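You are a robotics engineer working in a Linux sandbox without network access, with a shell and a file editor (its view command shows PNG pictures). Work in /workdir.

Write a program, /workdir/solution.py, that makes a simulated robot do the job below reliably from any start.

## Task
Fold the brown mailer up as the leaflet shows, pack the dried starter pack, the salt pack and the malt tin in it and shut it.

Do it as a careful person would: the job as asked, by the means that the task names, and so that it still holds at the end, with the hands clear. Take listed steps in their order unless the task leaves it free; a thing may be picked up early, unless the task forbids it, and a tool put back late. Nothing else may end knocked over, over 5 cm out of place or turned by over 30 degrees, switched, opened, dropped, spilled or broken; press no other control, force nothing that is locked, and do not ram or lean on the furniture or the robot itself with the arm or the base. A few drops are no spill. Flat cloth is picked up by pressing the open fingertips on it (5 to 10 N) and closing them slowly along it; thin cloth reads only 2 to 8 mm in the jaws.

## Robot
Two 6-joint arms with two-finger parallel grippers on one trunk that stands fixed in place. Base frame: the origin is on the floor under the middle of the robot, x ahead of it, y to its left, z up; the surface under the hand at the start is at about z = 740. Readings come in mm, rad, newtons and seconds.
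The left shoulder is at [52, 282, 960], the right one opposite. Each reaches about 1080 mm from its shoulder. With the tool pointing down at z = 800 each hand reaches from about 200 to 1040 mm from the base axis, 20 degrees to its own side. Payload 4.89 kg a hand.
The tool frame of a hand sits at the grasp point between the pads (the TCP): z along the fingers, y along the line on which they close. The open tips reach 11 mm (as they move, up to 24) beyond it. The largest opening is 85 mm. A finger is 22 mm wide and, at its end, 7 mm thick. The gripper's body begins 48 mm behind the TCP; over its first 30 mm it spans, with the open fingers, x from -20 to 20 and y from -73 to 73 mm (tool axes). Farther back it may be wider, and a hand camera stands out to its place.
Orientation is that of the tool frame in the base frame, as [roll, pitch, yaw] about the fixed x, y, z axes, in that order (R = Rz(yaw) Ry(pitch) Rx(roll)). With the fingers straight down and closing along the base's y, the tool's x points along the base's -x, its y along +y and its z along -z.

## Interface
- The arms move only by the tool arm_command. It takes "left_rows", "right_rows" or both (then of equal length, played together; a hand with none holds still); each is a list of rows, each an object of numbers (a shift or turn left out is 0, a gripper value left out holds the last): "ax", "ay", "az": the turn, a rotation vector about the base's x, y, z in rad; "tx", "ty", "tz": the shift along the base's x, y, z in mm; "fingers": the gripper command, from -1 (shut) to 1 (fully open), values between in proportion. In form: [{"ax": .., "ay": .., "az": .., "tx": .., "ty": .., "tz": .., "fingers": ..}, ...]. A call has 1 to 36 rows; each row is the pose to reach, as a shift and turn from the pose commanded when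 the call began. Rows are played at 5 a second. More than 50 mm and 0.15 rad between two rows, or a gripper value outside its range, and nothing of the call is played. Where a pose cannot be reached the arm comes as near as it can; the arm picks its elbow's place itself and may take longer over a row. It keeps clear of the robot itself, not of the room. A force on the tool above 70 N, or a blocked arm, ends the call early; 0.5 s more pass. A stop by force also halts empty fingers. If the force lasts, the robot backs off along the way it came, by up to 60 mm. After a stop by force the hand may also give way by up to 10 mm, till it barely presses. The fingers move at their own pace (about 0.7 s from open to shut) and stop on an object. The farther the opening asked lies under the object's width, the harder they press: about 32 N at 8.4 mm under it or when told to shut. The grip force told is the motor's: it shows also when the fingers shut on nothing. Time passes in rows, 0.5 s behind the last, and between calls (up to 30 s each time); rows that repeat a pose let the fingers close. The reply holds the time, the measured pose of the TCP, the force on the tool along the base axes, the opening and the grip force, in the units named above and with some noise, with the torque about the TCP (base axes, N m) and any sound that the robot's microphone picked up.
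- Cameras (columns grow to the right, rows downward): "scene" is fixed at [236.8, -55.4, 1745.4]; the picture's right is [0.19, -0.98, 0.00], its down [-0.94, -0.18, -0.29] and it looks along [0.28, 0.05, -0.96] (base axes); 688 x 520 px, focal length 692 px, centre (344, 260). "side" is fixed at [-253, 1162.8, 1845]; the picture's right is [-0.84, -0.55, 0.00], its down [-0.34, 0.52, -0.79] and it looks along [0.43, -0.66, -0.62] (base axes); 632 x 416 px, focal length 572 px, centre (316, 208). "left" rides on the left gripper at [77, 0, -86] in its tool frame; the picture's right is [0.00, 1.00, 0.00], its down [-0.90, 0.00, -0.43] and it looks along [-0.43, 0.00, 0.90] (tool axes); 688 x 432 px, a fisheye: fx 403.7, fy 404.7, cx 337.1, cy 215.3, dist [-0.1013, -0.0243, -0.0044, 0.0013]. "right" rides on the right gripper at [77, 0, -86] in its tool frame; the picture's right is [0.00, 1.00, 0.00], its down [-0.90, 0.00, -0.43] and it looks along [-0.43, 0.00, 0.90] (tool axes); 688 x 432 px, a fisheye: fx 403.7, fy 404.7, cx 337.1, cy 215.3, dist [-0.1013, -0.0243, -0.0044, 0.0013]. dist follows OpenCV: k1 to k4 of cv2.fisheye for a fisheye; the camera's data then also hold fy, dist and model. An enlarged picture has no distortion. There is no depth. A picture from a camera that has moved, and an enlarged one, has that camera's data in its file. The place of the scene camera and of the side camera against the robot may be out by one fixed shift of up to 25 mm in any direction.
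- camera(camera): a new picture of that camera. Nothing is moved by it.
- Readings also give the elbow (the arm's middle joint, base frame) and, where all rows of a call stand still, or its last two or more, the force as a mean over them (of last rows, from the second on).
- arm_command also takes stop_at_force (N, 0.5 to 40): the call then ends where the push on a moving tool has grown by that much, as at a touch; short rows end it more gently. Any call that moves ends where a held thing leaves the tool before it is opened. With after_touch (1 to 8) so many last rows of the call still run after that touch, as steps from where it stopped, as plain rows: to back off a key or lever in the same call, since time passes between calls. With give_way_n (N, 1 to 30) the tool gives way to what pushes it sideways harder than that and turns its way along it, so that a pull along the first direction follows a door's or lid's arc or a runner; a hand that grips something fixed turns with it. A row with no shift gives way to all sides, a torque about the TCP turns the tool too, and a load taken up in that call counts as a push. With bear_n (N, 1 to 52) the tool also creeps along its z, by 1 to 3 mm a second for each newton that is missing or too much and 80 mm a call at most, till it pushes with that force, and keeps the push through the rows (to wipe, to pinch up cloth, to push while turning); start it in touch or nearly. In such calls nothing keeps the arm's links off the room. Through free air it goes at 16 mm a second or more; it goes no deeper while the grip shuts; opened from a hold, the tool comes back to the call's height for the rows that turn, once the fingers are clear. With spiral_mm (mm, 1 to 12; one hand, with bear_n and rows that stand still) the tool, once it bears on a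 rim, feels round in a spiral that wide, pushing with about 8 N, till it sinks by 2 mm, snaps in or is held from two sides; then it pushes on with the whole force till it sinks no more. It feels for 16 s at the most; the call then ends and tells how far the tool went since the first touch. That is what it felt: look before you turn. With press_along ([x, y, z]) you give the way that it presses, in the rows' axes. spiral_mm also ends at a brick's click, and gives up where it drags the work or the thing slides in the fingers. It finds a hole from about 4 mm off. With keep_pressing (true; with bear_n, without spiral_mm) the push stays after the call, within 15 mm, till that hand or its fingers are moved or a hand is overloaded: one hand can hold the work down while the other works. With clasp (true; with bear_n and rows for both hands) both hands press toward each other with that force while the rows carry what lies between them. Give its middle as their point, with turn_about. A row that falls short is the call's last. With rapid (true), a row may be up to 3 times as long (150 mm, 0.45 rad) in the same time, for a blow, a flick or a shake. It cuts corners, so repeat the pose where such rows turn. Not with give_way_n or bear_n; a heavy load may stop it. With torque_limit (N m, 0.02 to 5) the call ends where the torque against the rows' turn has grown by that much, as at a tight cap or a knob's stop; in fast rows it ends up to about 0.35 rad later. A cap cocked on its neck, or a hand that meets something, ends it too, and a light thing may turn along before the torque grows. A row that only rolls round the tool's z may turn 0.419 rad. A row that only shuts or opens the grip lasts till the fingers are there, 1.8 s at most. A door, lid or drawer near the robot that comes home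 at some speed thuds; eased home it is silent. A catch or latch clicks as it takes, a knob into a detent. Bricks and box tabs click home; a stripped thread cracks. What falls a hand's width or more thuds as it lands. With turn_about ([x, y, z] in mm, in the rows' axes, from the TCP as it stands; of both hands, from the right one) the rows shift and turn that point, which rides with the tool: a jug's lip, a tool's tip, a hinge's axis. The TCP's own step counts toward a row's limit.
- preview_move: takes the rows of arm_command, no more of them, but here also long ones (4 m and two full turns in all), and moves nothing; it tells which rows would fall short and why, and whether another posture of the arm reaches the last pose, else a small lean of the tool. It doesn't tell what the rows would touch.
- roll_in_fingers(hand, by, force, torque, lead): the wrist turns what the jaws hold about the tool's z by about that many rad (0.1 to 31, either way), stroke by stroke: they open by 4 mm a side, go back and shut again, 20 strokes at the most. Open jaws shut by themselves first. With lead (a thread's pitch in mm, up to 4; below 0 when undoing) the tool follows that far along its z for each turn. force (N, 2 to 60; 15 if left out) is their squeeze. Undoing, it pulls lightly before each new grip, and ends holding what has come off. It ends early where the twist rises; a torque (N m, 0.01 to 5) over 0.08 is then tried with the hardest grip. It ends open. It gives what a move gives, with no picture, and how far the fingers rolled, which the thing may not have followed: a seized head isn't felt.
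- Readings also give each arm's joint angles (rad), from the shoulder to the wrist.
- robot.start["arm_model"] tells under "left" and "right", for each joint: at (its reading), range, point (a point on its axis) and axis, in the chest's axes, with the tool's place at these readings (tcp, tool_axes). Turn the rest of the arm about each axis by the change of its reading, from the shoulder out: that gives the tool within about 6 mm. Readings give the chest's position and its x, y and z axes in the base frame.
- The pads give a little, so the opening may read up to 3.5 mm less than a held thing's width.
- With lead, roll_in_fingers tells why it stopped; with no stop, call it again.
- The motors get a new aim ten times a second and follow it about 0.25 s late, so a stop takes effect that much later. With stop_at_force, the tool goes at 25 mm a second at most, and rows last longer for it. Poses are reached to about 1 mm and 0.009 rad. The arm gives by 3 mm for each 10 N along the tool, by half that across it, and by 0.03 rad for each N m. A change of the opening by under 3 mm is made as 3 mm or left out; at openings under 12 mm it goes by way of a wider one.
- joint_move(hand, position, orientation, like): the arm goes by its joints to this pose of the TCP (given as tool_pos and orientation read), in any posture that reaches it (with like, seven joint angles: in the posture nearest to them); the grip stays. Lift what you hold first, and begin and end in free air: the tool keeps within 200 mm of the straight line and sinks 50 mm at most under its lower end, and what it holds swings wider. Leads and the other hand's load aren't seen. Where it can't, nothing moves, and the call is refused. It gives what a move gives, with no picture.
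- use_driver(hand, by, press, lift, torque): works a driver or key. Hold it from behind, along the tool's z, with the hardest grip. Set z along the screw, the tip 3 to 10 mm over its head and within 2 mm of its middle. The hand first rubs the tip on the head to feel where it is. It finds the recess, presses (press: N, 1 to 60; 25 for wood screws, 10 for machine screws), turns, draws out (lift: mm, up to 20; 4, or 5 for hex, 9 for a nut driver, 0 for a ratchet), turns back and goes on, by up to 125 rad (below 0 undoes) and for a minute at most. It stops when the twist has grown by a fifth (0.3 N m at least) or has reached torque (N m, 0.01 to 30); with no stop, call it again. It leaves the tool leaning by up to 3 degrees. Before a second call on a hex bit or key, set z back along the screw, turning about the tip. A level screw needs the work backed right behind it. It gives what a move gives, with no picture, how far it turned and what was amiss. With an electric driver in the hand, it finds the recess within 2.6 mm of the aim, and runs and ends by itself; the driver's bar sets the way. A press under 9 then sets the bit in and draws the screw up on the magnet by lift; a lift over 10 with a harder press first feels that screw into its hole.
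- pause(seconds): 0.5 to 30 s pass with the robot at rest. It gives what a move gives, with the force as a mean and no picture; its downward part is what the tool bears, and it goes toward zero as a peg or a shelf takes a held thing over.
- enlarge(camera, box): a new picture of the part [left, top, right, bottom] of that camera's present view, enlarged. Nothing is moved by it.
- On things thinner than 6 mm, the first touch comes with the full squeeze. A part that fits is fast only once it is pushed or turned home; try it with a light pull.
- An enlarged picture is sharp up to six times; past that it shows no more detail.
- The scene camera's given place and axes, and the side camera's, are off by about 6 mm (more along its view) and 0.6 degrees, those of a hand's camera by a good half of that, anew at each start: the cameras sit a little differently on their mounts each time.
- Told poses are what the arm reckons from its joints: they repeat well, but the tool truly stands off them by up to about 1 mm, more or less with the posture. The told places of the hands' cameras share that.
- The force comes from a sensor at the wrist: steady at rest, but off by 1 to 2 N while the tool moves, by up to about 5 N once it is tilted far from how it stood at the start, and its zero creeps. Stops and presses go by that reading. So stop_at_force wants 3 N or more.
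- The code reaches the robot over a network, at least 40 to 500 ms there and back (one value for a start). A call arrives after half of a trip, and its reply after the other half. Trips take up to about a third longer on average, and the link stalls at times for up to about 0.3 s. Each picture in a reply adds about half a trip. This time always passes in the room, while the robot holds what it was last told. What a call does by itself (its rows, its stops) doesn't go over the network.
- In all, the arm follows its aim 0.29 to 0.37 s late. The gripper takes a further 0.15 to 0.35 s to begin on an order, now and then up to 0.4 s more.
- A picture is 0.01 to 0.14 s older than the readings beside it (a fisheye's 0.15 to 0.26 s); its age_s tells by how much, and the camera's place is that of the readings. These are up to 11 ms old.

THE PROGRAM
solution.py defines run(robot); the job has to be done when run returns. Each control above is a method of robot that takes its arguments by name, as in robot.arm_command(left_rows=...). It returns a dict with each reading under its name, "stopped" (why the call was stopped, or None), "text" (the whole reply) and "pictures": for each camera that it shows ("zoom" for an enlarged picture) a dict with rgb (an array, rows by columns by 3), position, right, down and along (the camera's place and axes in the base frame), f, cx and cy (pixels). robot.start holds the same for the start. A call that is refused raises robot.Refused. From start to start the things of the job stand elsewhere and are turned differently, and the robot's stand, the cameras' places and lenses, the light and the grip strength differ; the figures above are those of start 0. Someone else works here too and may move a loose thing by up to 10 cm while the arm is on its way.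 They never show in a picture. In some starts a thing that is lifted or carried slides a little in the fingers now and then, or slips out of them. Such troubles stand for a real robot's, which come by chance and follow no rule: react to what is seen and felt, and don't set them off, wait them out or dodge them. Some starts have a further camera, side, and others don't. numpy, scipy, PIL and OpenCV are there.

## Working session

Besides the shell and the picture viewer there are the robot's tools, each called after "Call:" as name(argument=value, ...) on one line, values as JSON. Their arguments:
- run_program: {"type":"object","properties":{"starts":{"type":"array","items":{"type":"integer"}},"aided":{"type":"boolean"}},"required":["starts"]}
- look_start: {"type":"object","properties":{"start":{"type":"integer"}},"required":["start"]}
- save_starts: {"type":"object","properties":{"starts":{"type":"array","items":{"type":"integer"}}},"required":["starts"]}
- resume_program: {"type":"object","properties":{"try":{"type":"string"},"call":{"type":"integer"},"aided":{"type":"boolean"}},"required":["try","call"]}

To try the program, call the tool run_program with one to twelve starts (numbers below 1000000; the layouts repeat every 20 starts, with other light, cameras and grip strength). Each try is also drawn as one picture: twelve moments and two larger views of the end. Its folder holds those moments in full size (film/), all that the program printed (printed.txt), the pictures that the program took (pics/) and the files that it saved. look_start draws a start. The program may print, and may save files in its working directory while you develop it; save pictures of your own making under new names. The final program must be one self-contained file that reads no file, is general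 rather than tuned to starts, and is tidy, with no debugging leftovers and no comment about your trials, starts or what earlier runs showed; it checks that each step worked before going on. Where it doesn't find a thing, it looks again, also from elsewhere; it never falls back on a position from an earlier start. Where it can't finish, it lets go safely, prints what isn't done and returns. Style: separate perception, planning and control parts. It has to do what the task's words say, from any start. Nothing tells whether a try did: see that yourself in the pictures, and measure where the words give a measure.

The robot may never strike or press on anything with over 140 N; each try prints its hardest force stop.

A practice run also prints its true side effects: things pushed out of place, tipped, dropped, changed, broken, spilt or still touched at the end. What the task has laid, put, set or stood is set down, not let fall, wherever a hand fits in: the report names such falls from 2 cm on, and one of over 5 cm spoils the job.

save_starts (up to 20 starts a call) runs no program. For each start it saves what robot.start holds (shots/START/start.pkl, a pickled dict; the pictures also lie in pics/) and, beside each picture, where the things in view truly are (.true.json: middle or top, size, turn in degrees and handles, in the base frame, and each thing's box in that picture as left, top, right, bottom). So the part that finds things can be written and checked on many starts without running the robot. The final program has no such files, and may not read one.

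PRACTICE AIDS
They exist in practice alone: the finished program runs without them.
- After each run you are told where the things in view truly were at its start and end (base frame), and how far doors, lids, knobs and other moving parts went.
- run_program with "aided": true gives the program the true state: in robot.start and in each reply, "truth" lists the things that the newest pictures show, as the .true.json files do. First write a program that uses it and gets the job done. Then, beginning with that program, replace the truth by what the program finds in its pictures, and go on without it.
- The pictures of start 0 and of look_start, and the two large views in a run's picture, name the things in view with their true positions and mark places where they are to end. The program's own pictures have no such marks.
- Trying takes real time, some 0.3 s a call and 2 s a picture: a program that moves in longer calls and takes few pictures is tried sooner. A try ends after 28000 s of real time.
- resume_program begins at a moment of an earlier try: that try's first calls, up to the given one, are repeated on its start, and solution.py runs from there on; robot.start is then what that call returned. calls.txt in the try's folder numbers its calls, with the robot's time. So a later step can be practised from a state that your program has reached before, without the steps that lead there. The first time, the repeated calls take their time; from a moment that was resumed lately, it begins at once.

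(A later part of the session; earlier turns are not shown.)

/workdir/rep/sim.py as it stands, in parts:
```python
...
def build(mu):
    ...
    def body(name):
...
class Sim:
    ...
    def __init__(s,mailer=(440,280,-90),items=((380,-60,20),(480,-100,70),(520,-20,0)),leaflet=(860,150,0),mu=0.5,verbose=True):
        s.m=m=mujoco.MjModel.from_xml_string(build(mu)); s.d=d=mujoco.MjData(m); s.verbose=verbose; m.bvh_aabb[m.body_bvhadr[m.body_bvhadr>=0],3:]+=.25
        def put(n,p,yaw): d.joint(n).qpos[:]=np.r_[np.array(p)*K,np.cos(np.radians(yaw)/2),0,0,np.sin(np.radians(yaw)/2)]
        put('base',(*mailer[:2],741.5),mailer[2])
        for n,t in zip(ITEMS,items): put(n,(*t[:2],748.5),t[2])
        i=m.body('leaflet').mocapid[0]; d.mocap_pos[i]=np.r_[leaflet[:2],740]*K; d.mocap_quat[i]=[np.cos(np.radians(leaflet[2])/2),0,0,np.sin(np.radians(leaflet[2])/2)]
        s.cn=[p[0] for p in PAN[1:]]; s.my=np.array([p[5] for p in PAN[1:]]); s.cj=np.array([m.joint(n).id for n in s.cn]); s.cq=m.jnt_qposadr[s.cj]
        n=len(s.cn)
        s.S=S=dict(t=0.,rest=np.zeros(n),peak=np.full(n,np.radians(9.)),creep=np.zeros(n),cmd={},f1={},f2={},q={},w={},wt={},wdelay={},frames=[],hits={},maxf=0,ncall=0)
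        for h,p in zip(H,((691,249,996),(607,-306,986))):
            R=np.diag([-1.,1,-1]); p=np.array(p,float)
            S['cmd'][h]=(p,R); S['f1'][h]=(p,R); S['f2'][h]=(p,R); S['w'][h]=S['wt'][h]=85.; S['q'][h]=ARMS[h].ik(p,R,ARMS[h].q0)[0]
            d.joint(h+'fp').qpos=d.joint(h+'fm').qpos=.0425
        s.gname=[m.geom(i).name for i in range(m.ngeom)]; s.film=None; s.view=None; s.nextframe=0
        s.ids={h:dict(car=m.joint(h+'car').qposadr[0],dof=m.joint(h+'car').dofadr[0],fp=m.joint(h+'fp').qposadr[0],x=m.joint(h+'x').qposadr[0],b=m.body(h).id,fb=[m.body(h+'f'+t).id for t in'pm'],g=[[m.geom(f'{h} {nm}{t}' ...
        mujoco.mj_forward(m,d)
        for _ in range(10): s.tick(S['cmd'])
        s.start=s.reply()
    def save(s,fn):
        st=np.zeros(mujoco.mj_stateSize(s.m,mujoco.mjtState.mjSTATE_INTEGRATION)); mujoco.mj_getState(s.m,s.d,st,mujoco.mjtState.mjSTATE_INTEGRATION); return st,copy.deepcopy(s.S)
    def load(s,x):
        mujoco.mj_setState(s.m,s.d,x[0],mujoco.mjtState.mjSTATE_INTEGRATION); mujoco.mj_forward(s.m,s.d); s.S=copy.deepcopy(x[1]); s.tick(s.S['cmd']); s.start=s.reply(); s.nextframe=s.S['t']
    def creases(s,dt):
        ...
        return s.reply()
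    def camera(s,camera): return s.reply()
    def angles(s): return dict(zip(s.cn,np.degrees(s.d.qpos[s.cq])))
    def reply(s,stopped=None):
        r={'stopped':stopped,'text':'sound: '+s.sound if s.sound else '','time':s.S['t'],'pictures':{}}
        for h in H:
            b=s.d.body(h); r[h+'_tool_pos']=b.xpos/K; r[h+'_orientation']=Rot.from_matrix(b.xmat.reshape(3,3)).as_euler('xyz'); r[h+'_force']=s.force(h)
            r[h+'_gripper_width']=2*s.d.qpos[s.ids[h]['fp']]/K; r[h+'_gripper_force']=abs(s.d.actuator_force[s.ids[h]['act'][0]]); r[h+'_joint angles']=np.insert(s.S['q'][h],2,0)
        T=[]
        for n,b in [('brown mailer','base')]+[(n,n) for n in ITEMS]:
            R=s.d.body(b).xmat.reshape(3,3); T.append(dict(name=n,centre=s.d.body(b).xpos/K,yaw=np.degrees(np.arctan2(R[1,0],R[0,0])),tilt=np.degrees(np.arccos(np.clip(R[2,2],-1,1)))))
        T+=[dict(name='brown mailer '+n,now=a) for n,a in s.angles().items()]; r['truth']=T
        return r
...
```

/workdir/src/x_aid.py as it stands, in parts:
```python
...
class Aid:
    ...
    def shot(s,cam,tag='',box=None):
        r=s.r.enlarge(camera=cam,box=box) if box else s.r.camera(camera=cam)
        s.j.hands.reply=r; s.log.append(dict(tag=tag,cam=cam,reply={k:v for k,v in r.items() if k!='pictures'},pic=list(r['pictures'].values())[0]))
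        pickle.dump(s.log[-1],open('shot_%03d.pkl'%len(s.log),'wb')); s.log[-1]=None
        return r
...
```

Call:
run_program(starts=[15,35,55,75], aided=true)

```text
start 15: the program crashed; ended at 1 s after 1 calls; force stops 0; side effects: none; picture: runs/011_start15/film.png
truly, at the start (base frame, mm): brown mailer middle [438.0, 126.0, 741.0], turned -105.0 degrees; dried starter pack middle [510.0, -119.0, 748.0], turned 171.0 degrees; brown mailer inside top [442.0, 125.0, 743.0], turned -105.0 degrees; salt pack middle [635.0, -127.0, 748.0], turned 94.0 degrees; malt tin middle [382.0, -257.0, 748.0], turned 127.0 degrees; lid disc middle [590.0, -360.0, 750.0], turned -90.0 degrees; raisin jar middle [525.0, -490.0, 799.0], turned -90.0 degrees; jar seal middle [495.0, -350.0, 745.0], turned -90.0 degrees; stoneware weight middle [405.0, -360.0, 752.0], turned -90.0 degrees; leaflet middle [804.0, -490.0, 873.0], turned -90.0 degrees; brown mailer left lid wing middle [622.0, 183.0, 741.0], turned to 0.0 degrees (shut 90.0, open 0.0); bored bung middle [405.0, -445.0, 749.0], turned -90.0 degrees; brown mailer lid middle [595.0, 83.0, 741.0], turned to -0.0 degrees (shut 90.0, open 0.0); brown mailer left back ear middle [546.0, 213.0, 741.0], turned to 0.0 degrees (shut 90.0, open 0.0); brown mailer back wall middle [517.0, 104.0, 741.0], turned to -0.0 degrees (shut 90.0, open 0.0); brown mailer tuck flap middle [669.0, 62.0, 741.0], turned to -0.0 degrees (shut 90.0, open 0.0)
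truly, at the end (base frame, mm): brown mailer middle [438.0, 126.0, 741.0], turned -105.0 degrees; dried starter pack middle [510.0, -119.0, 748.0], turned 171.0 degrees; brown mailer inside top [442.0, 125.0, 743.0], turned -105.0 degrees; salt pack middle [635.0, -127.0, 748.0], turned 94.0 degrees; malt tin middle [382.0, -257.0, 748.0], turned 127.0 degrees; lid disc middle [590.0, -360.0, 750.0], turned -90.0 degrees; raisin jar middle [525.0, -490.0, 799.0], turned -90.0 degrees; jar seal middle [495.0, -350.0, 745.0], turned -90.0 degrees; stoneware weight middle [405.0, -360.0, 752.0], turned -90.0 degrees; leaflet middle [804.0, -490.0, 873.0], turned -90.0 degrees; brown mailer left lid wing middle [622.0, 183.0, 741.0], turned to 0.0 degrees (shut 90.0, open 0.0); bored bung middle [405.0, -445.0, 749.0], turned -90.0 degrees; brown mailer lid middle [595.0, 83.0, 741.0], turned to -0.0 degrees (shut 90.0, open 0.0); brown mailer left back ear middle [546.0, 213.0, 741.0], turned to 0.0 degrees (shut 90.0, open 0.0); brown mailer back wall middle [517.0, 104.0, 741.0], turned to -0.0 degrees (shut 90.0, open 0.0); brown mailer tuck flap middle [669.0, 62.0, 741.0], turned to -0.0 degrees (shut 90.0, open 0.0)
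truly, parts that move: brown mailer left lid wing turns from 90 (shut) to 0 (open) degrees: 0 at the start, 0 to 0 on the way, 0 at the end; brown mailer lid turns from 90 (shut) to 0 (open) degrees: -0 at the start, -0 to -0 on the way, -0 at the end; brown mailer left back ear turns from 90 (shut) to 0 (open) degrees: 0 at the start, 0 to 0 on the way, 0 at the end; brown mailer back wall turns from 90 (shut) to 0 (open) degrees: -0 at the start, -0 to -0 on the way, -0 at the end; brown mailer tuck flap turns from 90 (shut) to 0 (open) degrees: -0 at the start, -0 to -0 on the way, -0 at the end
Traceback (most recent call last):
  File "solution.py", line 490, in run
    v=variant(robot); j=Job(robot); a=Aid(robot,j); a.listen(); a.shot('scene'); a.locate(); a.rep('start')
                                                                                             ~~~~~^^^^^^^^^
  File "solution.py", line 468, in rep
    print(tag,'t%.0f'%h.reply['time'],'%.0f %.0f %.1f'%(*f.origin[:2],f.yaw) if f else '?','z%s tilt%s'%(m['centre'][2],m['tilt']) if m and (m['tilt'] or m['centre'][2]>742) else '',' '.join('%s=%d'%x for x in ch.items()),
                      ~~~~~~~^^^^^^^^
KeyError: 'time'

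start 35: the program crashed; ended at 0 s after 1 calls; force stops 0; side effects: none; picture: runs/011_start35/film.png
truly, at the start (base frame, mm): brown mailer middle [438.0, 126.0, 741.0], turned -105.0 degrees; dried starter pack middle [510.0, -119.0, 748.0], turned 171.0 degrees; brown mailer inside top [442.0, 125.0, 743.0], turned -105.0 degrees; salt pack middle [635.0, -127.0, 748.0], turned 94.0 degrees; malt tin middle [382.0, -257.0, 748.0], turned 127.0 degrees; lid disc middle [590.0, -360.0, 750.0], turned -90.0 degrees; brown mailer left back ear middle [546.0, 213.0, 741.0], turned to 0.0 degrees (shut 90.0, open 0.0); brown mailer back wall middle [517.0, 104.0, 741.0], turned to -0.0 degrees (shut 90.0, open 0.0); brown mailer left lid wing middle [622.0, 183.0, 741.0], turned to 0.0 degrees (shut 90.0, open 0.0); brown mailer lid middle [595.0, 83.0, 741.0], turned to -0.0 degrees (shut 90.0, open 0.0); brown mailer left outer wall middle [471.0, 245.0, 741.0], turned to -0.0 degrees (shut 90.0, open 0.0); raisin jar middle [525.0, -490.0, 799.0], turned -90.0 degrees; jar seal middle [495.0, -350.0, 745.0], turned -90.0 degrees; brown mailer left wall top middle [480.0, 278.0, 741.0], turned to -0.0 degrees (shut 90.0, open 0.0); leaflet middle [804.0, -490.0, 873.0], turned -90.0 degrees; brown mailer left inner wall middle [489.0, 310.0, 741.0], turned to -0.0 degrees (shut 90.0, open 0.0)
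truly, at the end (base frame, mm): brown mailer middle [438.0, 126.0, 741.0], turned -105.0 degrees; dried starter pack middle [510.0, -119.0, 748.0], turned 171.0 degrees; brown mailer inside top [442.0, 125.0, 743.0], turned -105.0 degrees; salt pack middle [635.0, -127.0, 748.0], turned 94.0 degrees; malt tin middle [382.0, -257.0, 748.0], turned 127.0 degrees; lid disc middle [590.0, -360.0, 750.0], turned -90.0 degrees; brown mailer left back ear middle [546.0, 213.0, 741.0], turned to 0.0 degrees (shut 90.0, open 0.0); brown mailer back wall middle [517.0, 104.0, 741.0], turned to -0.0 degrees (shut 90.0, open 0.0); brown mailer left lid wing middle [622.0, 183.0, 741.0], turned to 0.0 degrees (shut 90.0, open 0.0); brown mailer lid middle [595.0, 83.0, 741.0], turned to -0.0 degrees (shut 90.0, open 0.0); brown mailer left outer wall middle [471.0, 245.0, 741.0], turned to -0.0 degrees (shut 90.0, open 0.0); raisin jar middle [525.0, -490.0, 799.0], turned -90.0 degrees; jar seal middle [495.0, -350.0, 745.0], turned -90.0 degrees; brown mailer left wall top middle [480.0, 278.0, 741.0], turned to -0.0 degrees (shut 90.0, open 0.0); leaflet middle [804.0, -490.0, 873.0], turned -90.0 degrees; brown mailer left inner wall middle [489.0, 310.0, 741.0], turned to -0.0 degrees (shut 90.0, open 0.0)
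truly, parts that move: brown mailer left back ear turns from 90 (shut) to 0 (open) degrees: 0 at the start, 0 to 0 on the way, 0 at the end; brown mailer back wall turns from 90 (shut) to 0 (open) degrees: -0 at the start, -0 to -0 on the way, -0 at the end; brown mailer left lid wing turns from 90 (shut) to 0 (open) degrees: 0 at the start, 0 to 0 on the way, 0 at the end; brown mailer lid turns from 90 (shut) to 0 (open) degrees: -0 at the start, -0 to -0 on the way, -0 at the end; brown mailer left outer wall turns from 90 (shut) to 0 (open) degrees: -0 at the start, -0 to -0 on the way, -0 at the end; brown mailer left wall top turns from 90 (shut) to 0 (open) degrees: -0 at the start, -0 to -0 on the way, -0 at the end; brown mailer left inner wall turns from 90 (shut) to 0 (open) degrees: -0 at the start, -0 to -0 on the way, -0 at the end
Traceback (most recent call last):
  File "solution.py", line 490, in run
    v=variant(robot); j=Job(robot); a=Aid(robot,j); a.listen(); a.shot('scene'); a.locate(); a.rep('start')
                                                                                             ~~~~~^^^^^^^^^
  File "solution.py", line 468, in rep
    print(tag,'t%.0f'%h.reply['time'],'%.0f %.0f %.1f'%(*f.origin[:2],f.yaw) if f else '?','z%s tilt%s'%(m['centre'][2],m['tilt']) if m and (m['tilt'] or m['centre'][2]>742) else '',' '.join('%s=%d'%x for x in ch.items()),
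                      ~~~~~~~^^^^^^^^
KeyError: 'time'

start 55: the program crashed; ended at 0 s after 1 calls; force stops 0; side effects: none; picture: runs/011_start55/film.png
truly, at the start (base frame, mm): brown mailer middle [438.0, 126.0, 741.0], turned -105.0 degrees; dried starter pack middle [510.0, -120.0, 748.0], turned 171.0 degrees; brown mailer inside top [442.0, 125.0, 743.0], turned -105.0 degrees; salt pack middle [635.0, -127.0, 748.0], turned 94.0 degrees; malt tin middle [382.0, -257.0, 748.0], turned 127.0 degrees; brown mailer left back ear middle [546.0, 213.0, 741.0], turned to 0.0 degrees (shut 90.0, open 0.0); brown mailer left lid wing middle [623.0, 183.0, 741.0], turned to 0.0 degrees (shut 90.0, open 0.0); brown mailer back wall middle [517.0, 104.0, 741.0], turned to -0.0 degrees (shut 90.0, open 0.0); brown mailer lid middle [595.0, 83.0, 741.0], turned to -0.0 degrees (shut 90.0, open 0.0); brown mailer left outer wall middle [471.0, 245.0, 741.0], turned to -0.0 degrees (shut 90.0, open 0.0); brown mailer tuck flap middle [669.0, 62.0, 741.0], turned to -0.0 degrees (shut 90.0, open 0.0); brown mailer left wall top middle [480.0, 278.0, 741.0], turned to -0.0 degrees (shut 90.0, open 0.0); brown mailer left inner wall middle [489.0, 310.0, 741.0], turned to -0.0 degrees (shut 90.0, open 0.0); brown mailer right lid wing middle [567.0, -18.0, 741.0], turned to 0.0 degrees (shut 90.0, open 0.0); jar seal middle [495.0, -350.0, 745.0], turned -90.0 degrees; brown mailer right back ear middle [486.0, -4.0, 741.0], turned to 0.0 degrees (shut 90.0, open 0.0)
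truly, at the end (base frame, mm): brown mailer middle [438.0, 126.0, 741.0], turned -105.0 degrees; dried starter pack middle [510.0, -120.0, 748.0], turned 171.0 degrees; brown mailer inside top [442.0, 125.0, 743.0], turned -105.0 degrees; salt pack middle [635.0, -127.0, 748.0], turned 94.0 degrees; malt tin middle [382.0, -257.0, 748.0], turned 127.0 degrees; brown mailer left back ear middle [546.0, 213.0, 741.0], turned to 0.0 degrees (shut 90.0, open 0.0); brown mailer left lid wing middle [623.0, 183.0, 741.0], turned to 0.0 degrees (shut 90.0, open 0.0); brown mailer back wall middle [517.0, 104.0, 741.0], turned to -0.0 degrees (shut 90.0, open 0.0); brown mailer lid middle [595.0, 83.0, 741.0], turned to -0.0 degrees (shut 90.0, open 0.0); brown mailer left outer wall middle [471.0, 245.0, 741.0], turned to -0.0 degrees (shut 90.0, open 0.0); brown mailer tuck flap middle [669.0, 62.0, 741.0], turned to -0.0 degrees (shut 90.0, open 0.0); brown mailer left wall top middle [480.0, 278.0, 741.0], turned to -0.0 degrees (shut 90.0, open 0.0); brown mailer left inner wall middle [489.0, 310.0, 741.0], turned to -0.0 degrees (shut 90.0, open 0.0); brown mailer right lid wing middle [567.0, -18.0, 741.0], turned to 0.0 degrees (shut 90.0, open 0.0); jar seal middle [495.0, -350.0, 745.0], turned -90.0 degrees; brown mailer right back ear middle [486.0, -4.0, 741.0], turned to 0.0 degrees (shut 90.0, open 0.0)
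truly, parts that move: brown mailer left back ear turns from 90 (shut) to 0 (open) degrees: 0 at the start, 0 to 0 on the way, 0 at the end; brown mailer left lid wing turns from 90 (shut) to 0 (open) degrees: 0 at the start, 0 to 0 on the way, 0 at the end; brown mailer back wall turns from 90 (shut) to 0 (open) degrees: -0 at the start, -0 to -0 on the way, -0 at the end; brown mailer lid turns from 90 (shut) to 0 (open) degrees: -0 at the start, -0 to -0 on the way, -0 at the end; brown mailer left outer wall turns from 90 (shut) to 0 (open) degrees: -0 at the start, -0 to -0 on the way, -0 at the end; brown mailer tuck flap turns from 90 (shut) to 0 (open) degrees: -0 at the start, -0 to -0 on the way, -0 at the end; brown mailer left wall top turns from 90 (shut) to 0 (open) degrees: -0 at the start, -0 to -0 on the way, -0 at the end; brown mailer left inner wall turns from 90 (shut) to 0 (open) degrees: -0 at the start, -0 to -0 on the way, -0 at the end
Traceback (most recent call last):
  File "solution.py", line 490, in run
    v=variant(robot); j=Job(robot); a=Aid(robot,j); a.listen(); a.shot('scene'); a.locate(); a.rep('start')
                                                                                             ~~~~~^^^^^^^^^
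  File "solution.py", line 468, in rep
    print(tag,'t%.0f'%h.reply['time'],'%.0f %.0f %.1f'%(*f.origin[:2],f.yaw) if f else '?','z%s tilt%s'%(m['centre'][2],m['tilt']) if m and (m['tilt'] or m['centre'][2]>742) else '',' '.join('%s=%d'%x for x in ch.items()),
                      ~~~~~~~^^^^^^^^
KeyError: 'time'

start 75: the program crashed; ended at 0 s after 1 calls; force stops 0; side effects: none; picture: runs/011_start75/film.png
truly, at the start (base frame, mm): brown mailer middle [438.0, 126.0, 741.0], turned -105.0 degrees; dried starter pack middle [510.0, -120.0, 748.0], turned 171.0 degrees; brown mailer inside top [442.0, 125.0, 743.0], turned -105.0 degrees; salt pack middle [635.0, -127.0, 748.0], turned 94.0 degrees; malt tin middle [382.0, -257.0, 748.0], turned 127.0 degrees; brown mailer left lid wing middle [623.0, 183.0, 741.0], turned to 0.0 degrees (shut 90.0, open 0.0); brown mailer left back ear middle [546.0, 213.0, 741.0], turned to 0.0 degrees (shut 90.0, open 0.0); brown mailer lid middle [595.0, 83.0, 741.0], turned to -0.0 degrees (shut 90.0, open 0.0); lid disc middle [590.0, -360.0, 750.0], turned -90.0 degrees; brown mailer tuck flap middle [669.0, 62.0, 741.0], turned to -0.0 degrees (shut 90.0, open 0.0); leaflet middle [849.0, 69.0, 873.0], turned -87.0 degrees; brown mailer back wall middle [517.0, 104.0, 741.0], turned to -0.0 degrees (shut 90.0, open 0.0); brown mailer left wall top middle [480.0, 278.0, 741.0], turned to -0.0 degrees (shut 90.0, open 0.0); brown mailer left outer wall middle [471.0, 245.0, 741.0], turned to -0.0 degrees (shut 90.0, open 0.0); brown mailer left inner wall middle [489.0, 310.0, 741.0], turned to -0.0 degrees (shut 90.0, open 0.0); leaflet middle [804.0, -490.0, 873.0], turned -90.0 degrees
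truly, at the end (base frame, mm): brown mailer middle [438.0, 126.0, 741.0], turned -105.0 degrees; dried starter pack middle [510.0, -120.0, 748.0], turned 171.0 degrees; brown mailer inside top [442.0, 125.0, 743.0], turned -105.0 degrees; salt pack middle [635.0, -127.0, 748.0], turned 94.0 degrees; malt tin middle [382.0, -257.0, 748.0], turned 127.0 degrees; brown mailer left lid wing middle [623.0, 183.0, 741.0], turned to 0.0 degrees (shut 90.0, open 0.0); brown mailer left back ear middle [546.0, 213.0, 741.0], turned to 0.0 degrees (shut 90.0, open 0.0); brown mailer lid middle [595.0, 83.0, 741.0], turned to -0.0 degrees (shut 90.0, open 0.0); lid disc middle [590.0, -360.0, 750.0], turned -90.0 degrees; brown mailer tuck flap middle [669.0, 62.0, 741.0], turned to -0.0 degrees (shut 90.0, open 0.0); leaflet middle [849.0, 69.0, 873.0], turned -87.0 degrees; brown mailer back wall middle [517.0, 104.0, 741.0], turned to -0.0 degrees (shut 90.0, open 0.0); brown mailer left wall top middle [480.0, 278.0, 741.0], turned to -0.0 degrees (shut 90.0, open 0.0); brown mailer left outer wall middle [471.0, 245.0, 741.0], turned to -0.0 degrees (shut 90.0, open 0.0); brown mailer left inner wall middle [489.0, 310.0, 741.0], turned to -0.0 degrees (shut 90.0, open 0.0); leaflet middle [804.0, -490.0, 873.0], turned -90.0 degrees
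truly, parts that move: brown mailer left lid wing turns from 90 (shut) to 0 (open) degrees: 0 at the start, 0 to 0 on the way, 0 at the end; brown mailer left back ear turns from 90 (shut) to 0 (open) degrees: 0 at the start, 0 to 0 on the way, 0 at the end; brown mailer lid turns from 90 (shut) to 0 (open) degrees: -0 at the start, -0 to -0 on the way, -0 at the end; brown mailer tuck flap turns from 90 (shut) to 0 (open) degrees: -0 at the start, -0 to -0 on the way, -0 at the end; brown mailer back wall turns from 90 (shut) to 0 (open) degrees: -0 at the start, -0 to -0 on the way, -0 at the end; brown mailer left wall top turns from 90 (shut) to 0 (open) degrees: -0 at the start, -0 to -0 on the way, -0 at the end; brown mailer left outer wall turns from 90 (shut) to 0 (open) degrees: -0 at the start, -0 to -0 on the way, -0 at the end; brown mailer left inner wall turns from 90 (shut) to 0 (open) degrees: -0 at the start, -0 to -0 on the way, -0 at the end
Traceback (most recent call last):
  File "solution.py", line 490, in run
    v=variant(robot); j=Job(robot); a=Aid(robot,j); a.listen(); a.shot('scene'); a.locate(); a.rep('start')
                                                                                             ~~~~~^^^^^^^^^
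  File "solution.py", line 468, in rep
    print(tag,'t%.0f'%h.reply['time'],'%.0f %.0f %.1f'%(*f.origin[:2],f.yaw) if f else '?','z%s tilt%s'%(m['centre'][2],m['tilt']) if m and (m['tilt'] or m['centre'][2]>742) else '',' '.join('%s=%d'%x for x in ch.items()),
                      ~~~~~~~^^^^^^^^
KeyError: 'time'
```

```bash
cd /workdir; python3 - <<'E'
p='src/x_aid.py'; t=open(p).read()
t=t.replace("s.j.hands.reply=r; s.log.append(dict(tag=tag,cam=cam,reply={k:v for k,v in r.items() if k!='pictures'}","s.j.hands.reply={**s.j.hands.reply,'truth':r.get('truth',[])}; s.log.append(dict(tag=tag,cam=cam,ang=dict(s.ang),reply={k:v for k,v in s.j.hands.reply.items() if k not in('pictures','arm_model')}")
open(p,'w').write(t)
p='rep/sim.py'; t=open(p).read()
t=t.replace("    def camera(s,camera): return s.reply()\n",'''    def picture(s,camera):
        return dict(rgb=np.zeros((520,688,3),np.uint8),position=np.array([200.8,-23,1722.5]),right=np.array([0,-1.,0]),down=np.array([-.96,0,-.28]),along=np.array([.28,0,-.96]),f=692.,cx=344.,cy=260.)
    def camera(s,camera): return dict(stopped=None,text='',pictures={camera:s.picture(camera)},truth=s.reply()['truth'])
    def enlarge(s,camera,box): return dict(stopped=None,text='',pictures={'zoom':s.picture(camera)},truth=s.reply()['truth'])
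''')
t=t.replace("T+=[dict(name='brown mailer '+n,now=a) for n,a in s.angles().items()]","T+=[dict(name='brown mailer '+n,now=a,pivot=s.d.body(n).xpos/K) for n,a in s.angles().items()]")
t=t.replace("        s.start=s.reply()\n","        s.start=s.reply(); s.start['pictures']={c:s.picture(c) for c in('scene','left','right')}\n").replace("s.start=s.reply(); s.nextframe","s.start={**s.reply(),'pictures':s.start['pictures']}; s.nextframe")
open(p,'w').write(t)
E
cat > rep/dry.py <<'E'
"""Runs solution.py on the stand-in: dry.py [state]"""
from dev import *
import runpy,os,atexit
os.makedirs('/tmp/dry',exist_ok=True); os.chdir('/tmp/dry')
s=Sim(mailer=(438,126,-105),items=((510,-119,171),(635,-127,94),(382,-257,127)),leaflet=(849,69,3))
if len(sys.argv)>1: s.load(pickle.load(open(f'/tmp/st_{sys.argv[1]}.pkl','rb'))[0])
atexit.register(lambda:print('HITS',s.S['hits'],'calls',s.S['ncall']))
runpy.run_path('/workdir/solution.py')['run'](s)
E
cat > mk <<'E'
#!/bin/bash
cd /workdir; python3 build.py src/a_geometry.py src/d_control.py src/e_fold.py src/x_aid.py "$@"
E
chmod +x mk; ./mk exp/e4.py; ./r rep/dry.py 2>&1 | grep -v '^  [a-z]' | cut -c1-400
```

```text
start t0 438 126 -105.0 z741.4997727637349 tilt1.9129102916627893e-05 
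press t5 438 126 -105.0 z741.4825104445905 tilt0.0018118448714790664  L[-0.  -0.  14.2] w76.0
dragged t8 425 260 -95.2 z741.4825647179891 tilt0.004246352901378121  L[ 6.8  2.6 14.3] w75.9
placed t9 425 260 -95.2 z741.4997727447062 tilt1.9280923575057597e-05 
front t50 427 259 -93.7 z741.4636105975906 tilt0.010602074594009966 fw=81 lfe=-1 rfe=-1 L[-0.1  0.4 27.2] w-0.0
back t114 429 256 -94.2 z741.5072223639262 tilt0.009041778386642395 bw=75 lid=6 tf=0 lbe=0 rbe=0 R[ 0.  -0.  22.9] w70.0
ear t125 427 256 -93.7 z741.507315939975 tilt0.009008536553382974 bw=75 lbe=85 R[ 0.1 -0.  22.9] w70.0
lears t138 430 256 -94.5 z741.5075158086627 tilt0.009329388727492694 fw=81 lfe=85 R[ 0.  -0.  22.9] w70.0
ear t155 428 256 -94.9 z741.5073496993347 tilt0.009207012277638402 bw=76 rbe=85 L[-0.1 -0.  22.8] w70.0
ears t168 430 256 -94.5 z741.5058052110643 tilt0.007446594268235206 fw=81 rfe=84 L[-0.   0.  22.8] w70.0
lside t191 430 256 -94.5 z741.49680199721 tilt0.0005888853825958311 fw=88 low=46 row=0 rwt=0 riw=0 R[ 0.1 -0.   0.7] w2.6
rside t216 430 256 -94.5 z741.493960425683 tilt0.0031784730399748904 fw=88 row=46 L[-0.1  0.   1.4] w2.6
rroll t229 430 256 -94.5 z742.759495322104 tilt0.7656350512979698 bw=82 rbe=90 rfe=89 row=90 rwt=58 riw=122 L[-0.5 -0.2  1.2] w2.6 R[ 0.4  0.2 -1.7] w8.3
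    > t246.0 sound: a click
lroll t246 430 256 -94.5 z744.3972366444078 tilt0.3511577724576267 fw=85 bw=85 lbe=90 lfe=90 low=89 lwt=80 liw=100 rwt=54 riw=126 L[-2.1  0.1 -1.2] w9.0 R[ 2.1 -0.1  0.6] w8.2
walls t254 343 93 -53.0 z864.4301663112607 tilt14.983510372261199 lwt=86 liw=94 row=88 rwt=48 riw=102
HITS {} calls 80
```

Call:
run_program(starts=[15,35,55,75], aided=true)

```text
start 15: the program crashed; ended at 10 s after 6 calls; force stops 0; side effects: parcel is still touched; picture: runs/012_start15/film.png
truly, at the start (base frame, mm): brown mailer middle [438.0, 126.0, 741.0], turned -105.0 degrees; dried starter pack middle [510.0, -119.0, 748.0], turned 171.0 degrees; brown mailer inside top [442.0, 125.0, 743.0], turned -105.0 degrees; salt pack middle [635.0, -127.0, 748.0], turned 94.0 degrees; malt tin middle [382.0, -257.0, 748.0], turned 127.0 degrees; lid disc middle [590.0, -360.0, 750.0], turned -90.0 degrees; raisin jar middle [525.0, -490.0, 799.0], turned -90.0 degrees; jar seal middle [495.0, -350.0, 745.0], turned -90.0 degrees; stoneware weight middle [405.0, -360.0, 752.0], turned -90.0 degrees; leaflet middle [804.0, -490.0, 873.0], turned -90.0 degrees; brown mailer left lid wing middle [622.0, 183.0, 741.0], turned to 0.0 degrees (shut 90.0, open 0.0); bored bung middle [405.0, -445.0, 749.0], turned -90.0 degrees; brown mailer lid middle [595.0, 83.0, 741.0], turned to -0.0 degrees (shut 90.0, open 0.0); brown mailer left back ear middle [546.0, 213.0, 741.0], turned to 0.0 degrees (shut 90.0, open 0.0); brown mailer back wall middle [517.0, 104.0, 741.0], turned to -0.0 degrees (shut 90.0, open 0.0); brown mailer tuck flap middle [669.0, 62.0, 741.0], turned to -0.0 degrees (shut 90.0, open 0.0)
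truly, at the end (base frame, mm): brown mailer middle [436.0, 181.0, 741.0], turned -108.0 degrees; dried starter pack middle [510.0, -119.0, 748.0], turned 171.0 degrees; brown mailer inside top [440.0, 180.0, 743.0], turned -108.0 degrees; salt pack middle [635.0, -127.0, 748.0], turned 94.0 degrees; malt tin middle [382.0, -257.0, 748.0], turned 127.0 degrees; brown mailer front wall middle [358.0, 206.0, 742.0], turned to 0.3 degrees (shut 90.0, open 0.0); brown mailer left outer wall middle [473.0, 299.0, 742.0], turned to 0.2 degrees (shut 90.0, open 0.0); brown mailer left front ear middle [393.0, 313.0, 742.0], turned to 0.4 degrees (shut 90.0, open 0.0); brown mailer back wall middle [514.0, 156.0, 742.0], turned to -0.0 degrees (shut 90.0, open 0.0); brown mailer left wall top middle [484.0, 331.0, 742.0], turned to -0.1 degrees (shut 90.0, open 0.0); brown mailer left back ear middle [547.0, 264.0, 742.0], turned to 0.3 degrees (shut 90.0, open 0.0); brown mailer left inner wall middle [494.0, 363.0, 742.0], turned to -0.0 degrees (shut 90.0, open 0.0); brown mailer right outer wall middle [398.0, 63.0, 742.0], turned to 0.0 degrees (shut 90.0, open 0.0); brown mailer right front ear middle [325.0, 98.0, 742.0], turned to 0.0 degrees (shut 90.0, open 0.0); brown mailer right back ear middle [479.0, 49.0, 742.0], turned to 0.0 degrees (shut 90.0, open 0.0); brown mailer lid middle [591.0, 132.0, 742.0], turned to -0.0 degrees (shut 90.0, open 0.0)
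truly, parts that move: brown mailer left lid wing turns from 90 (shut) to 0 (open) degrees: 0 at the start, 0 to 0 on the way, 0 at the end; brown mailer lid turns from 90 (shut) to 0 (open) degrees: -0 at the start, -0 to -0 on the way, -0 at the end; brown mailer left back ear turns from 90 (shut) to 0 (open) degrees: 0 at the start, 0 to 0.3 on the way, 0.3 at the end; brown mailer back wall turns from 90 (shut) to 0 (open) degrees: -0 at the start, -0 to -0 on the way, -0 at the end; brown mailer tuck flap turns from 90 (shut) to 0 (open) degrees: -0 at the start, -0 to -0 on the way, -0 at the end; brown mailer right inner wall turns from 90 (shut) to 0 (open) degrees: -0 at the start, -0 to -0 on the way, -0 at the end; brown mailer right wall top turns from 90 (shut) to 0 (open) degrees: -0 at the start, -0 to -0 on the way, -0 at the end; brown mailer right back ear turns from 90 (shut) to 0 (open) degrees: 0 at the start, 0 to 0 on the way, 0 at the end
start t0 438 126 -105.1  
press t8 438 126 -105.4   L[-0.9 -0.4 12.7] w78.1
    > t9.9 stopped in row 7 (left hand): the held thing left the tool; the commanded pose is now the measured one
Traceback (most recent call last):
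  File "solution.py", line 496, in run
    j.hands.move('left',[goal*grip],step=20); a.rep('dragged'); j.box=goal
    ~~~~~~~~~~~~^^^^^^^^^^^^^^^^^^^^^^^^^^^^
  File "solution.py", line 174, in move
    raise Trouble(f"the {hand} hand was stopped: {stopped}")
<run_path>.Trouble: the left hand was stopped: stopped in row 7 (left hand): the held thing left the tool; the commanded pose is now the measured one

start 35: the program crashed; ended at 8 s after 7 calls; force stops 0; side effects: parcel is still touched; picture: runs/012_start35/film.png
truly, at the start (base frame, mm): brown mailer middle [438.0, 126.0, 741.0], turned -105.0 degrees; dried starter pack middle [510.0, -119.0, 748.0], turned 171.0 degrees; brown mailer inside top [442.0, 125.0, 743.0], turned -105.0 degrees; salt pack middle [635.0, -127.0, 748.0], turned 94.0 degrees; malt tin middle [382.0, -257.0, 748.0], turned 127.0 degrees; lid disc middle [590.0, -360.0, 750.0], turned -90.0 degrees; brown mailer left back ear middle [546.0, 213.0, 741.0], turned to 0.0 degrees (shut 90.0, open 0.0); brown mailer back wall middle [517.0, 104.0, 741.0], turned to -0.0 degrees (shut 90.0, open 0.0); brown mailer left lid wing middle [622.0, 183.0, 741.0], turned to 0.0 degrees (shut 90.0, open 0.0); brown mailer lid middle [595.0, 83.0, 741.0], turned to -0.0 degrees (shut 90.0, open 0.0); brown mailer left outer wall middle [471.0, 245.0, 741.0], turned to -0.0 degrees (shut 90.0, open 0.0); raisin jar middle [525.0, -490.0, 799.0], turned -90.0 degrees; jar seal middle [495.0, -350.0, 745.0], turned -90.0 degrees; brown mailer left wall top middle [480.0, 278.0, 741.0], turned to -0.0 degrees (shut 90.0, open 0.0); leaflet middle [804.0, -490.0, 873.0], turned -90.0 degrees; brown mailer left inner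 wall middle [489.0, 310.0, 741.0], turned to -0.0 degrees (shut 90.0, open 0.0)
truly, at the end (base frame, mm): brown mailer middle [437.0, 155.0, 741.0], turned -106.0 degrees; dried starter pack middle [510.0, -119.0, 748.0], turned 171.0 degrees; brown mailer inside top [441.0, 154.0, 743.0], turned -106.0 degrees; salt pack middle [635.0, -127.0, 748.0], turned 94.0 degrees; malt tin middle [382.0, -257.0, 748.0], turned 127.0 degrees; brown mailer front wall middle [358.0, 178.0, 742.0], turned to 0.2 degrees (shut 90.0, open 0.0); brown mailer back wall middle [516.0, 132.0, 742.0], turned to 0.0 degrees (shut 90.0, open 0.0); brown mailer left outer wall middle [472.0, 274.0, 742.0], turned to 0.0 degrees (shut 90.0, open 0.0); brown mailer left front ear middle [391.0, 286.0, 742.0], turned to 0.3 degrees (shut 90.0, open 0.0); brown mailer left back ear middle [546.0, 241.0, 742.0], turned to 0.3 degrees (shut 90.0, open 0.0); brown mailer left wall top middle [481.0, 307.0, 742.0], turned to 0.0 degrees (shut 90.0, open 0.0); brown mailer right outer wall middle [402.0, 36.0, 742.0], turned to 0.1 degrees (shut 90.0, open 0.0); brown mailer right front ear middle [328.0, 70.0, 742.0], turned to 0.4 degrees (shut 90.0, open 0.0); brown mailer right back ear middle [483.0, 25.0, 742.0], turned to 0.5 degrees (shut 90.0, open 0.0); brown mailer lid middle [593.0, 110.0, 742.0], turned to -0.0 degrees (shut 90.0, open 0.0); brown mailer left inner wall middle [490.0, 338.0, 742.0], turned to 0.0 degrees (shut 90.0, open 0.0)
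truly, parts that move: brown mailer left back ear turns from 90 (shut) to 0 (open) degrees: 0 at the start, 0 to 0.3 on the way, 0.3 at the end; brown mailer back wall turns from 90 (shut) to 0 (open) degrees: -0 at the start, -0 to -0 on the way, 0 at the end; brown mailer left lid wing turns from 90 (shut) to 0 (open) degrees: 0 at the start, 0 to 0 on the way, 0 at the end; brown mailer lid turns from 90 (shut) to 0 (open) degrees: -0 at the start, -0 to -0 on the way, -0 at the end; brown mailer left outer wall turns from 90 (shut) to 0 (open) degrees: -0 at the start, -0 to -0 on the way, 0 at the end; brown mailer left wall top turns from 90 (shut) to 0 (open) degrees: -0 at the start, -0 to -0 on the way, 0 at the end; brown mailer left inner wall turns from 90 (shut) to 0 (open) degrees: -0 at the start, -0 to -0 on the way, 0 at the end; brown mailer right inner wall turns from 90 (shut) to 0 (open) degrees: -0 at the start, -0 to -0 on the way, -0 at the end
start t0 438 126 -105.3  
press t6 438 126 -105.4   L[-0.1 -1.8  8.3] w77.1
    > t7.7 stopped in row 4 (left hand): the held thing left the tool; the commanded pose is now the measured one
Traceback (most recent call last):
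  File "solution.py", line 496, in run
    j.hands.move('left',[goal*grip],step=20); a.rep('dragged'); j.box=goal
    ~~~~~~~~~~~~^^^^^^^^^^^^^^^^^^^^^^^^^^^^
  File "solution.py", line 174, in move
    raise Trouble(f"the {hand} hand was stopped: {stopped}")
<run_path>.Trouble: the left hand was stopped: stopped in row 4 (left hand): the held thing left the tool; the commanded pose is now the measured one

start 55: the program crashed; ended at 10 s after 6 calls; force stops 0; side effects: parcel is still touched; parcel left front ear is still touched; parcel left side is still touched; picture: runs/012_start55/film.png
truly, at the start (base frame, mm): brown mailer middle [438.0, 126.0, 741.0], turned -105.0 degrees; dried starter pack middle [510.0, -120.0, 748.0], turned 171.0 degrees; brown mailer inside top [442.0, 125.0, 743.0], turned -105.0 degrees; salt pack middle [635.0, -127.0, 748.0], turned 94.0 degrees; malt tin middle [382.0, -257.0, 748.0], turned 127.0 degrees; brown mailer left back ear middle [546.0, 213.0, 741.0], turned to 0.0 degrees (shut 90.0, open 0.0); brown mailer left lid wing middle [623.0, 183.0, 741.0], turned to 0.0 degrees (shut 90.0, open 0.0); brown mailer back wall middle [517.0, 104.0, 741.0], turned to -0.0 degrees (shut 90.0, open 0.0); brown mailer lid middle [595.0, 83.0, 741.0], turned to -0.0 degrees (shut 90.0, open 0.0); brown mailer left outer wall middle [471.0, 245.0, 741.0], turned to -0.0 degrees (shut 90.0, open 0.0); brown mailer tuck flap middle [669.0, 62.0, 741.0], turned to -0.0 degrees (shut 90.0, open 0.0); brown mailer left wall top middle [480.0, 278.0, 741.0], turned to -0.0 degrees (shut 90.0, open 0.0); brown mailer left inner wall middle [489.0, 310.0, 741.0], turned to -0.0 degrees (shut 90.0, open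 0.0); brown mailer right lid wing middle [567.0, -18.0, 741.0], turned to 0.0 degrees (shut 90.0, open 0.0); jar seal middle [495.0, -350.0, 745.0], turned -90.0 degrees; brown mailer right back ear middle [486.0, -4.0, 741.0], turned to 0.0 degrees (shut 90.0, open 0.0)
truly, at the end (base frame, mm): brown mailer middle [435.0, 193.0, 741.0], turned -107.0 degrees; dried starter pack middle [510.0, -120.0, 748.0], turned 171.0 degrees; brown mailer inside top [439.0, 192.0, 743.0], turned -107.0 degrees; salt pack middle [635.0, -127.0, 748.0], turned 94.0 degrees; malt tin middle [382.0, -257.0, 748.0], turned 127.0 degrees; brown mailer left outer wall middle [471.0, 312.0, 741.0], turned to -0.0 degrees (shut 90.0, open 0.0); brown mailer left front ear middle [390.0, 324.0, 742.0], turned to 0.2 degrees (shut 90.0, open 0.0); brown mailer left wall top middle [481.0, 344.0, 742.0], turned to 0.2 degrees (shut 90.0, open 0.0); brown mailer front wall middle [357.0, 217.0, 742.0], turned to 0.4 degrees (shut 90.0, open 0.0); brown mailer left inner wall middle [490.0, 376.0, 742.0], turned to 0.1 degrees (shut 90.0, open 0.0); brown mailer left back ear middle [545.0, 277.0, 742.0], turned to 0.4 degrees (shut 90.0, open 0.0); brown mailer back wall middle [514.0, 169.0, 742.0], turned to 0.0 degrees (shut 90.0, open 0.0); brown mailer right front ear middle [325.0, 109.0, 742.0], turned to 0.0 degrees (shut 90.0, open 0.0); brown mailer left lid wing middle [621.0, 246.0, 742.0], turned to 0.2 degrees (shut 90.0, open 0.0); brown mailer right outer wall middle [399.0, 74.0, 742.0], turned to 0.3 degrees (shut 90.0, open 0.0); brown mailer lid middle [591.0, 146.0, 742.0], turned to 0.0 degrees (shut 90.0, open 0.0)
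truly, parts that move: brown mailer left back ear turns from 90 (shut) to 0 (open) degrees: 0 at the start, 0 to 0.4 on the way, 0.4 at the end; brown mailer left lid wing turns from 90 (shut) to 0 (open) degrees: 0 at the start, 0 to 0.2 on the way, 0.2 at the end; brown mailer back wall turns from 90 (shut) to 0 (open) degrees: -0 at the start, -0 to -0 on the way, 0 at the end; brown mailer lid turns from 90 (shut) to 0 (open) degrees: -0 at the start, -0 to -0 on the way, 0 at the end; brown mailer left outer wall turns from 90 (shut) to 0 (open) degrees: -0 at the start, -0 to -0 on the way, -0 at the end; brown mailer tuck flap turns from 90 (shut) to 0 (open) degrees: -0 at the start, -0 to -0 on the way, -0 at the end; brown mailer left wall top turns from 90 (shut) to 0 (open) degrees: -0 at the start, -0 to 0.2 on the way, 0.2 at the end; brown mailer left inner wall turns from 90 (shut) to 0 (open) degrees: -0 at the start, -0 to 0.1 on the way, 0.1 at the end
start t0 438 126 -105.3  
press t7 438 126 -105.4   L[-0.3 -2.4 17.9] w79.7
    > t9.9 stopped in row 8 (left hand): the held thing left the tool; the commanded pose is now the measured one
Traceback (most recent call last):
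  File "solution.py", line 496, in run
    j.hands.move('left',[goal*grip],step=20); a.rep('dragged'); j.box=goal
    ~~~~~~~~~~~~^^^^^^^^^^^^^^^^^^^^^^^^^^^^
  File "solution.py", line 174, in move
    raise Trouble(f"the {hand} hand was stopped: {stopped}")
<run_path>.Trouble: the left hand was stopped: stopped in row 8 (left hand): the held thing left the tool; the commanded pose is now the measured one

start 75: the program crashed; ended at 8 s after 6 calls; force stops 0; side effects: parcel is still touched; picture: runs/012_start75/film.png
truly, at the start (base frame, mm): brown mailer middle [438.0, 126.0, 741.0], turned -105.0 degrees; dried starter pack middle [510.0, -120.0, 748.0], turned 171.0 degrees; brown mailer inside top [442.0, 125.0, 743.0], turned -105.0 degrees; salt pack middle [635.0, -127.0, 748.0], turned 94.0 degrees; malt tin middle [382.0, -257.0, 748.0], turned 127.0 degrees; brown mailer left lid wing middle [623.0, 183.0, 741.0], turned to 0.0 degrees (shut 90.0, open 0.0); brown mailer left back ear middle [546.0, 213.0, 741.0], turned to 0.0 degrees (shut 90.0, open 0.0); brown mailer lid middle [595.0, 83.0, 741.0], turned to -0.0 degrees (shut 90.0, open 0.0); lid disc middle [590.0, -360.0, 750.0], turned -90.0 degrees; brown mailer tuck flap middle [669.0, 62.0, 741.0], turned to -0.0 degrees (shut 90.0, open 0.0); leaflet middle [849.0, 69.0, 873.0], turned -87.0 degrees; brown mailer back wall middle [517.0, 104.0, 741.0], turned to -0.0 degrees (shut 90.0, open 0.0); brown mailer left wall top middle [480.0, 278.0, 741.0], turned to -0.0 degrees (shut 90.0, open 0.0); brown mailer left outer wall middle [471.0, 245.0, 741.0], turned to -0.0 degrees (shut 90.0, open 0.0); brown mailer left inner wall middle [489.0, 310.0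, 741.0], turned to -0.0 degrees (shut 90.0, open 0.0); leaflet middle [804.0, -490.0, 873.0], turned -90.0 degrees
truly, at the end (base frame, mm): brown mailer middle [437.0, 162.0, 741.0], turned -106.0 degrees; dried starter pack middle [510.0, -120.0, 748.0], turned 171.0 degrees; brown mailer inside top [441.0, 161.0, 743.0], turned -106.0 degrees; salt pack middle [635.0, -127.0, 748.0], turned 94.0 degrees; malt tin middle [382.0, -257.0, 748.0], turned 127.0 degrees; brown mailer front wall middle [359.0, 185.0, 742.0], turned to 0.3 degrees (shut 90.0, open 0.0); brown mailer left outer wall middle [472.0, 281.0, 742.0], turned to 0.1 degrees (shut 90.0, open 0.0); brown mailer back wall middle [516.0, 139.0, 741.0], turned to 0.0 degrees (shut 90.0, open 0.0); brown mailer left front ear middle [391.0, 293.0, 742.0], turned to 0.4 degrees (shut 90.0, open 0.0); brown mailer left back ear middle [546.0, 248.0, 742.0], turned to 0.4 degrees (shut 90.0, open 0.0); brown mailer left wall top middle [481.0, 314.0, 742.0], turned to -0.1 degrees (shut 90.0, open 0.0); brown mailer left inner wall middle [490.0, 345.0, 742.0], turned to -0.0 degrees (shut 90.0, open 0.0); brown mailer right outer wall middle [402.0, 43.0, 742.0], turned to 0.1 degrees (shut 90.0, open 0.0); brown mailer right front ear middle [328.0, 77.0, 742.0], turned to 0.3 degrees (shut 90.0, open 0.0); brown mailer right back ear middle [483.0, 32.0, 742.0], turned to 0.3 degrees (shut 90.0, open 0.0); brown mailer lid middle [593.0, 117.0, 741.0], turned to -0.0 degrees (shut 90.0, open 0.0)
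truly, parts that move: brown mailer left lid wing turns from 90 (shut) to 0 (open) degrees: 0 at the start, 0 to 0 on the way, 0 at the end; brown mailer left back ear turns from 90 (shut) to 0 (open) degrees: 0 at the start, 0 to 0.4 on the way, 0.4 at the end; brown mailer lid turns from 90 (shut) to 0 (open) degrees: -0 at the start, -0 to -0 on the way, -0 at the end; brown mailer tuck flap turns from 90 (shut) to 0 (open) degrees: -0 at the start, -0 to -0 on the way, -0 at the end; brown mailer back wall turns from 90 (shut) to 0 (open) degrees: -0 at the start, -0 to -0 on the way, 0 at the end; brown mailer left wall top turns from 90 (shut) to 0 (open) degrees: -0 at the start, -0.1 to -0 on the way, -0.1 at the end; brown mailer left outer wall turns from 90 (shut) to 0 (open) degrees: -0 at the start, -0 to 0.1 on the way, 0.1 at the end; brown mailer left inner wall turns from 90 (shut) to 0 (open) degrees: -0 at the start, -0 to -0 on the way, -0 at the end
start t0 438 126 -105.3  
press t6 438 126 -105.4   L[-1.  -3.9 13.6] w77.9
    > t8.0 stopped in row 5 (left hand): the held thing left the tool; the commanded pose is now the measured one
Traceback (most recent call last):
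  File "solution.py", line 496, in run
    j.hands.move('left',[goal*grip],step=20); a.rep('dragged'); j.box=goal
    ~~~~~~~~~~~~^^^^^^^^^^^^^^^^^^^^^^^^^^^^
  File "solution.py", line 174, in move
    raise Trouble(f"the {hand} hand was stopped: {stopped}")
<run_path>.Trouble: the left hand was stopped: stopped in row 5 (left hand): the held thing left the tool; the commanded pose is now the measured one
```

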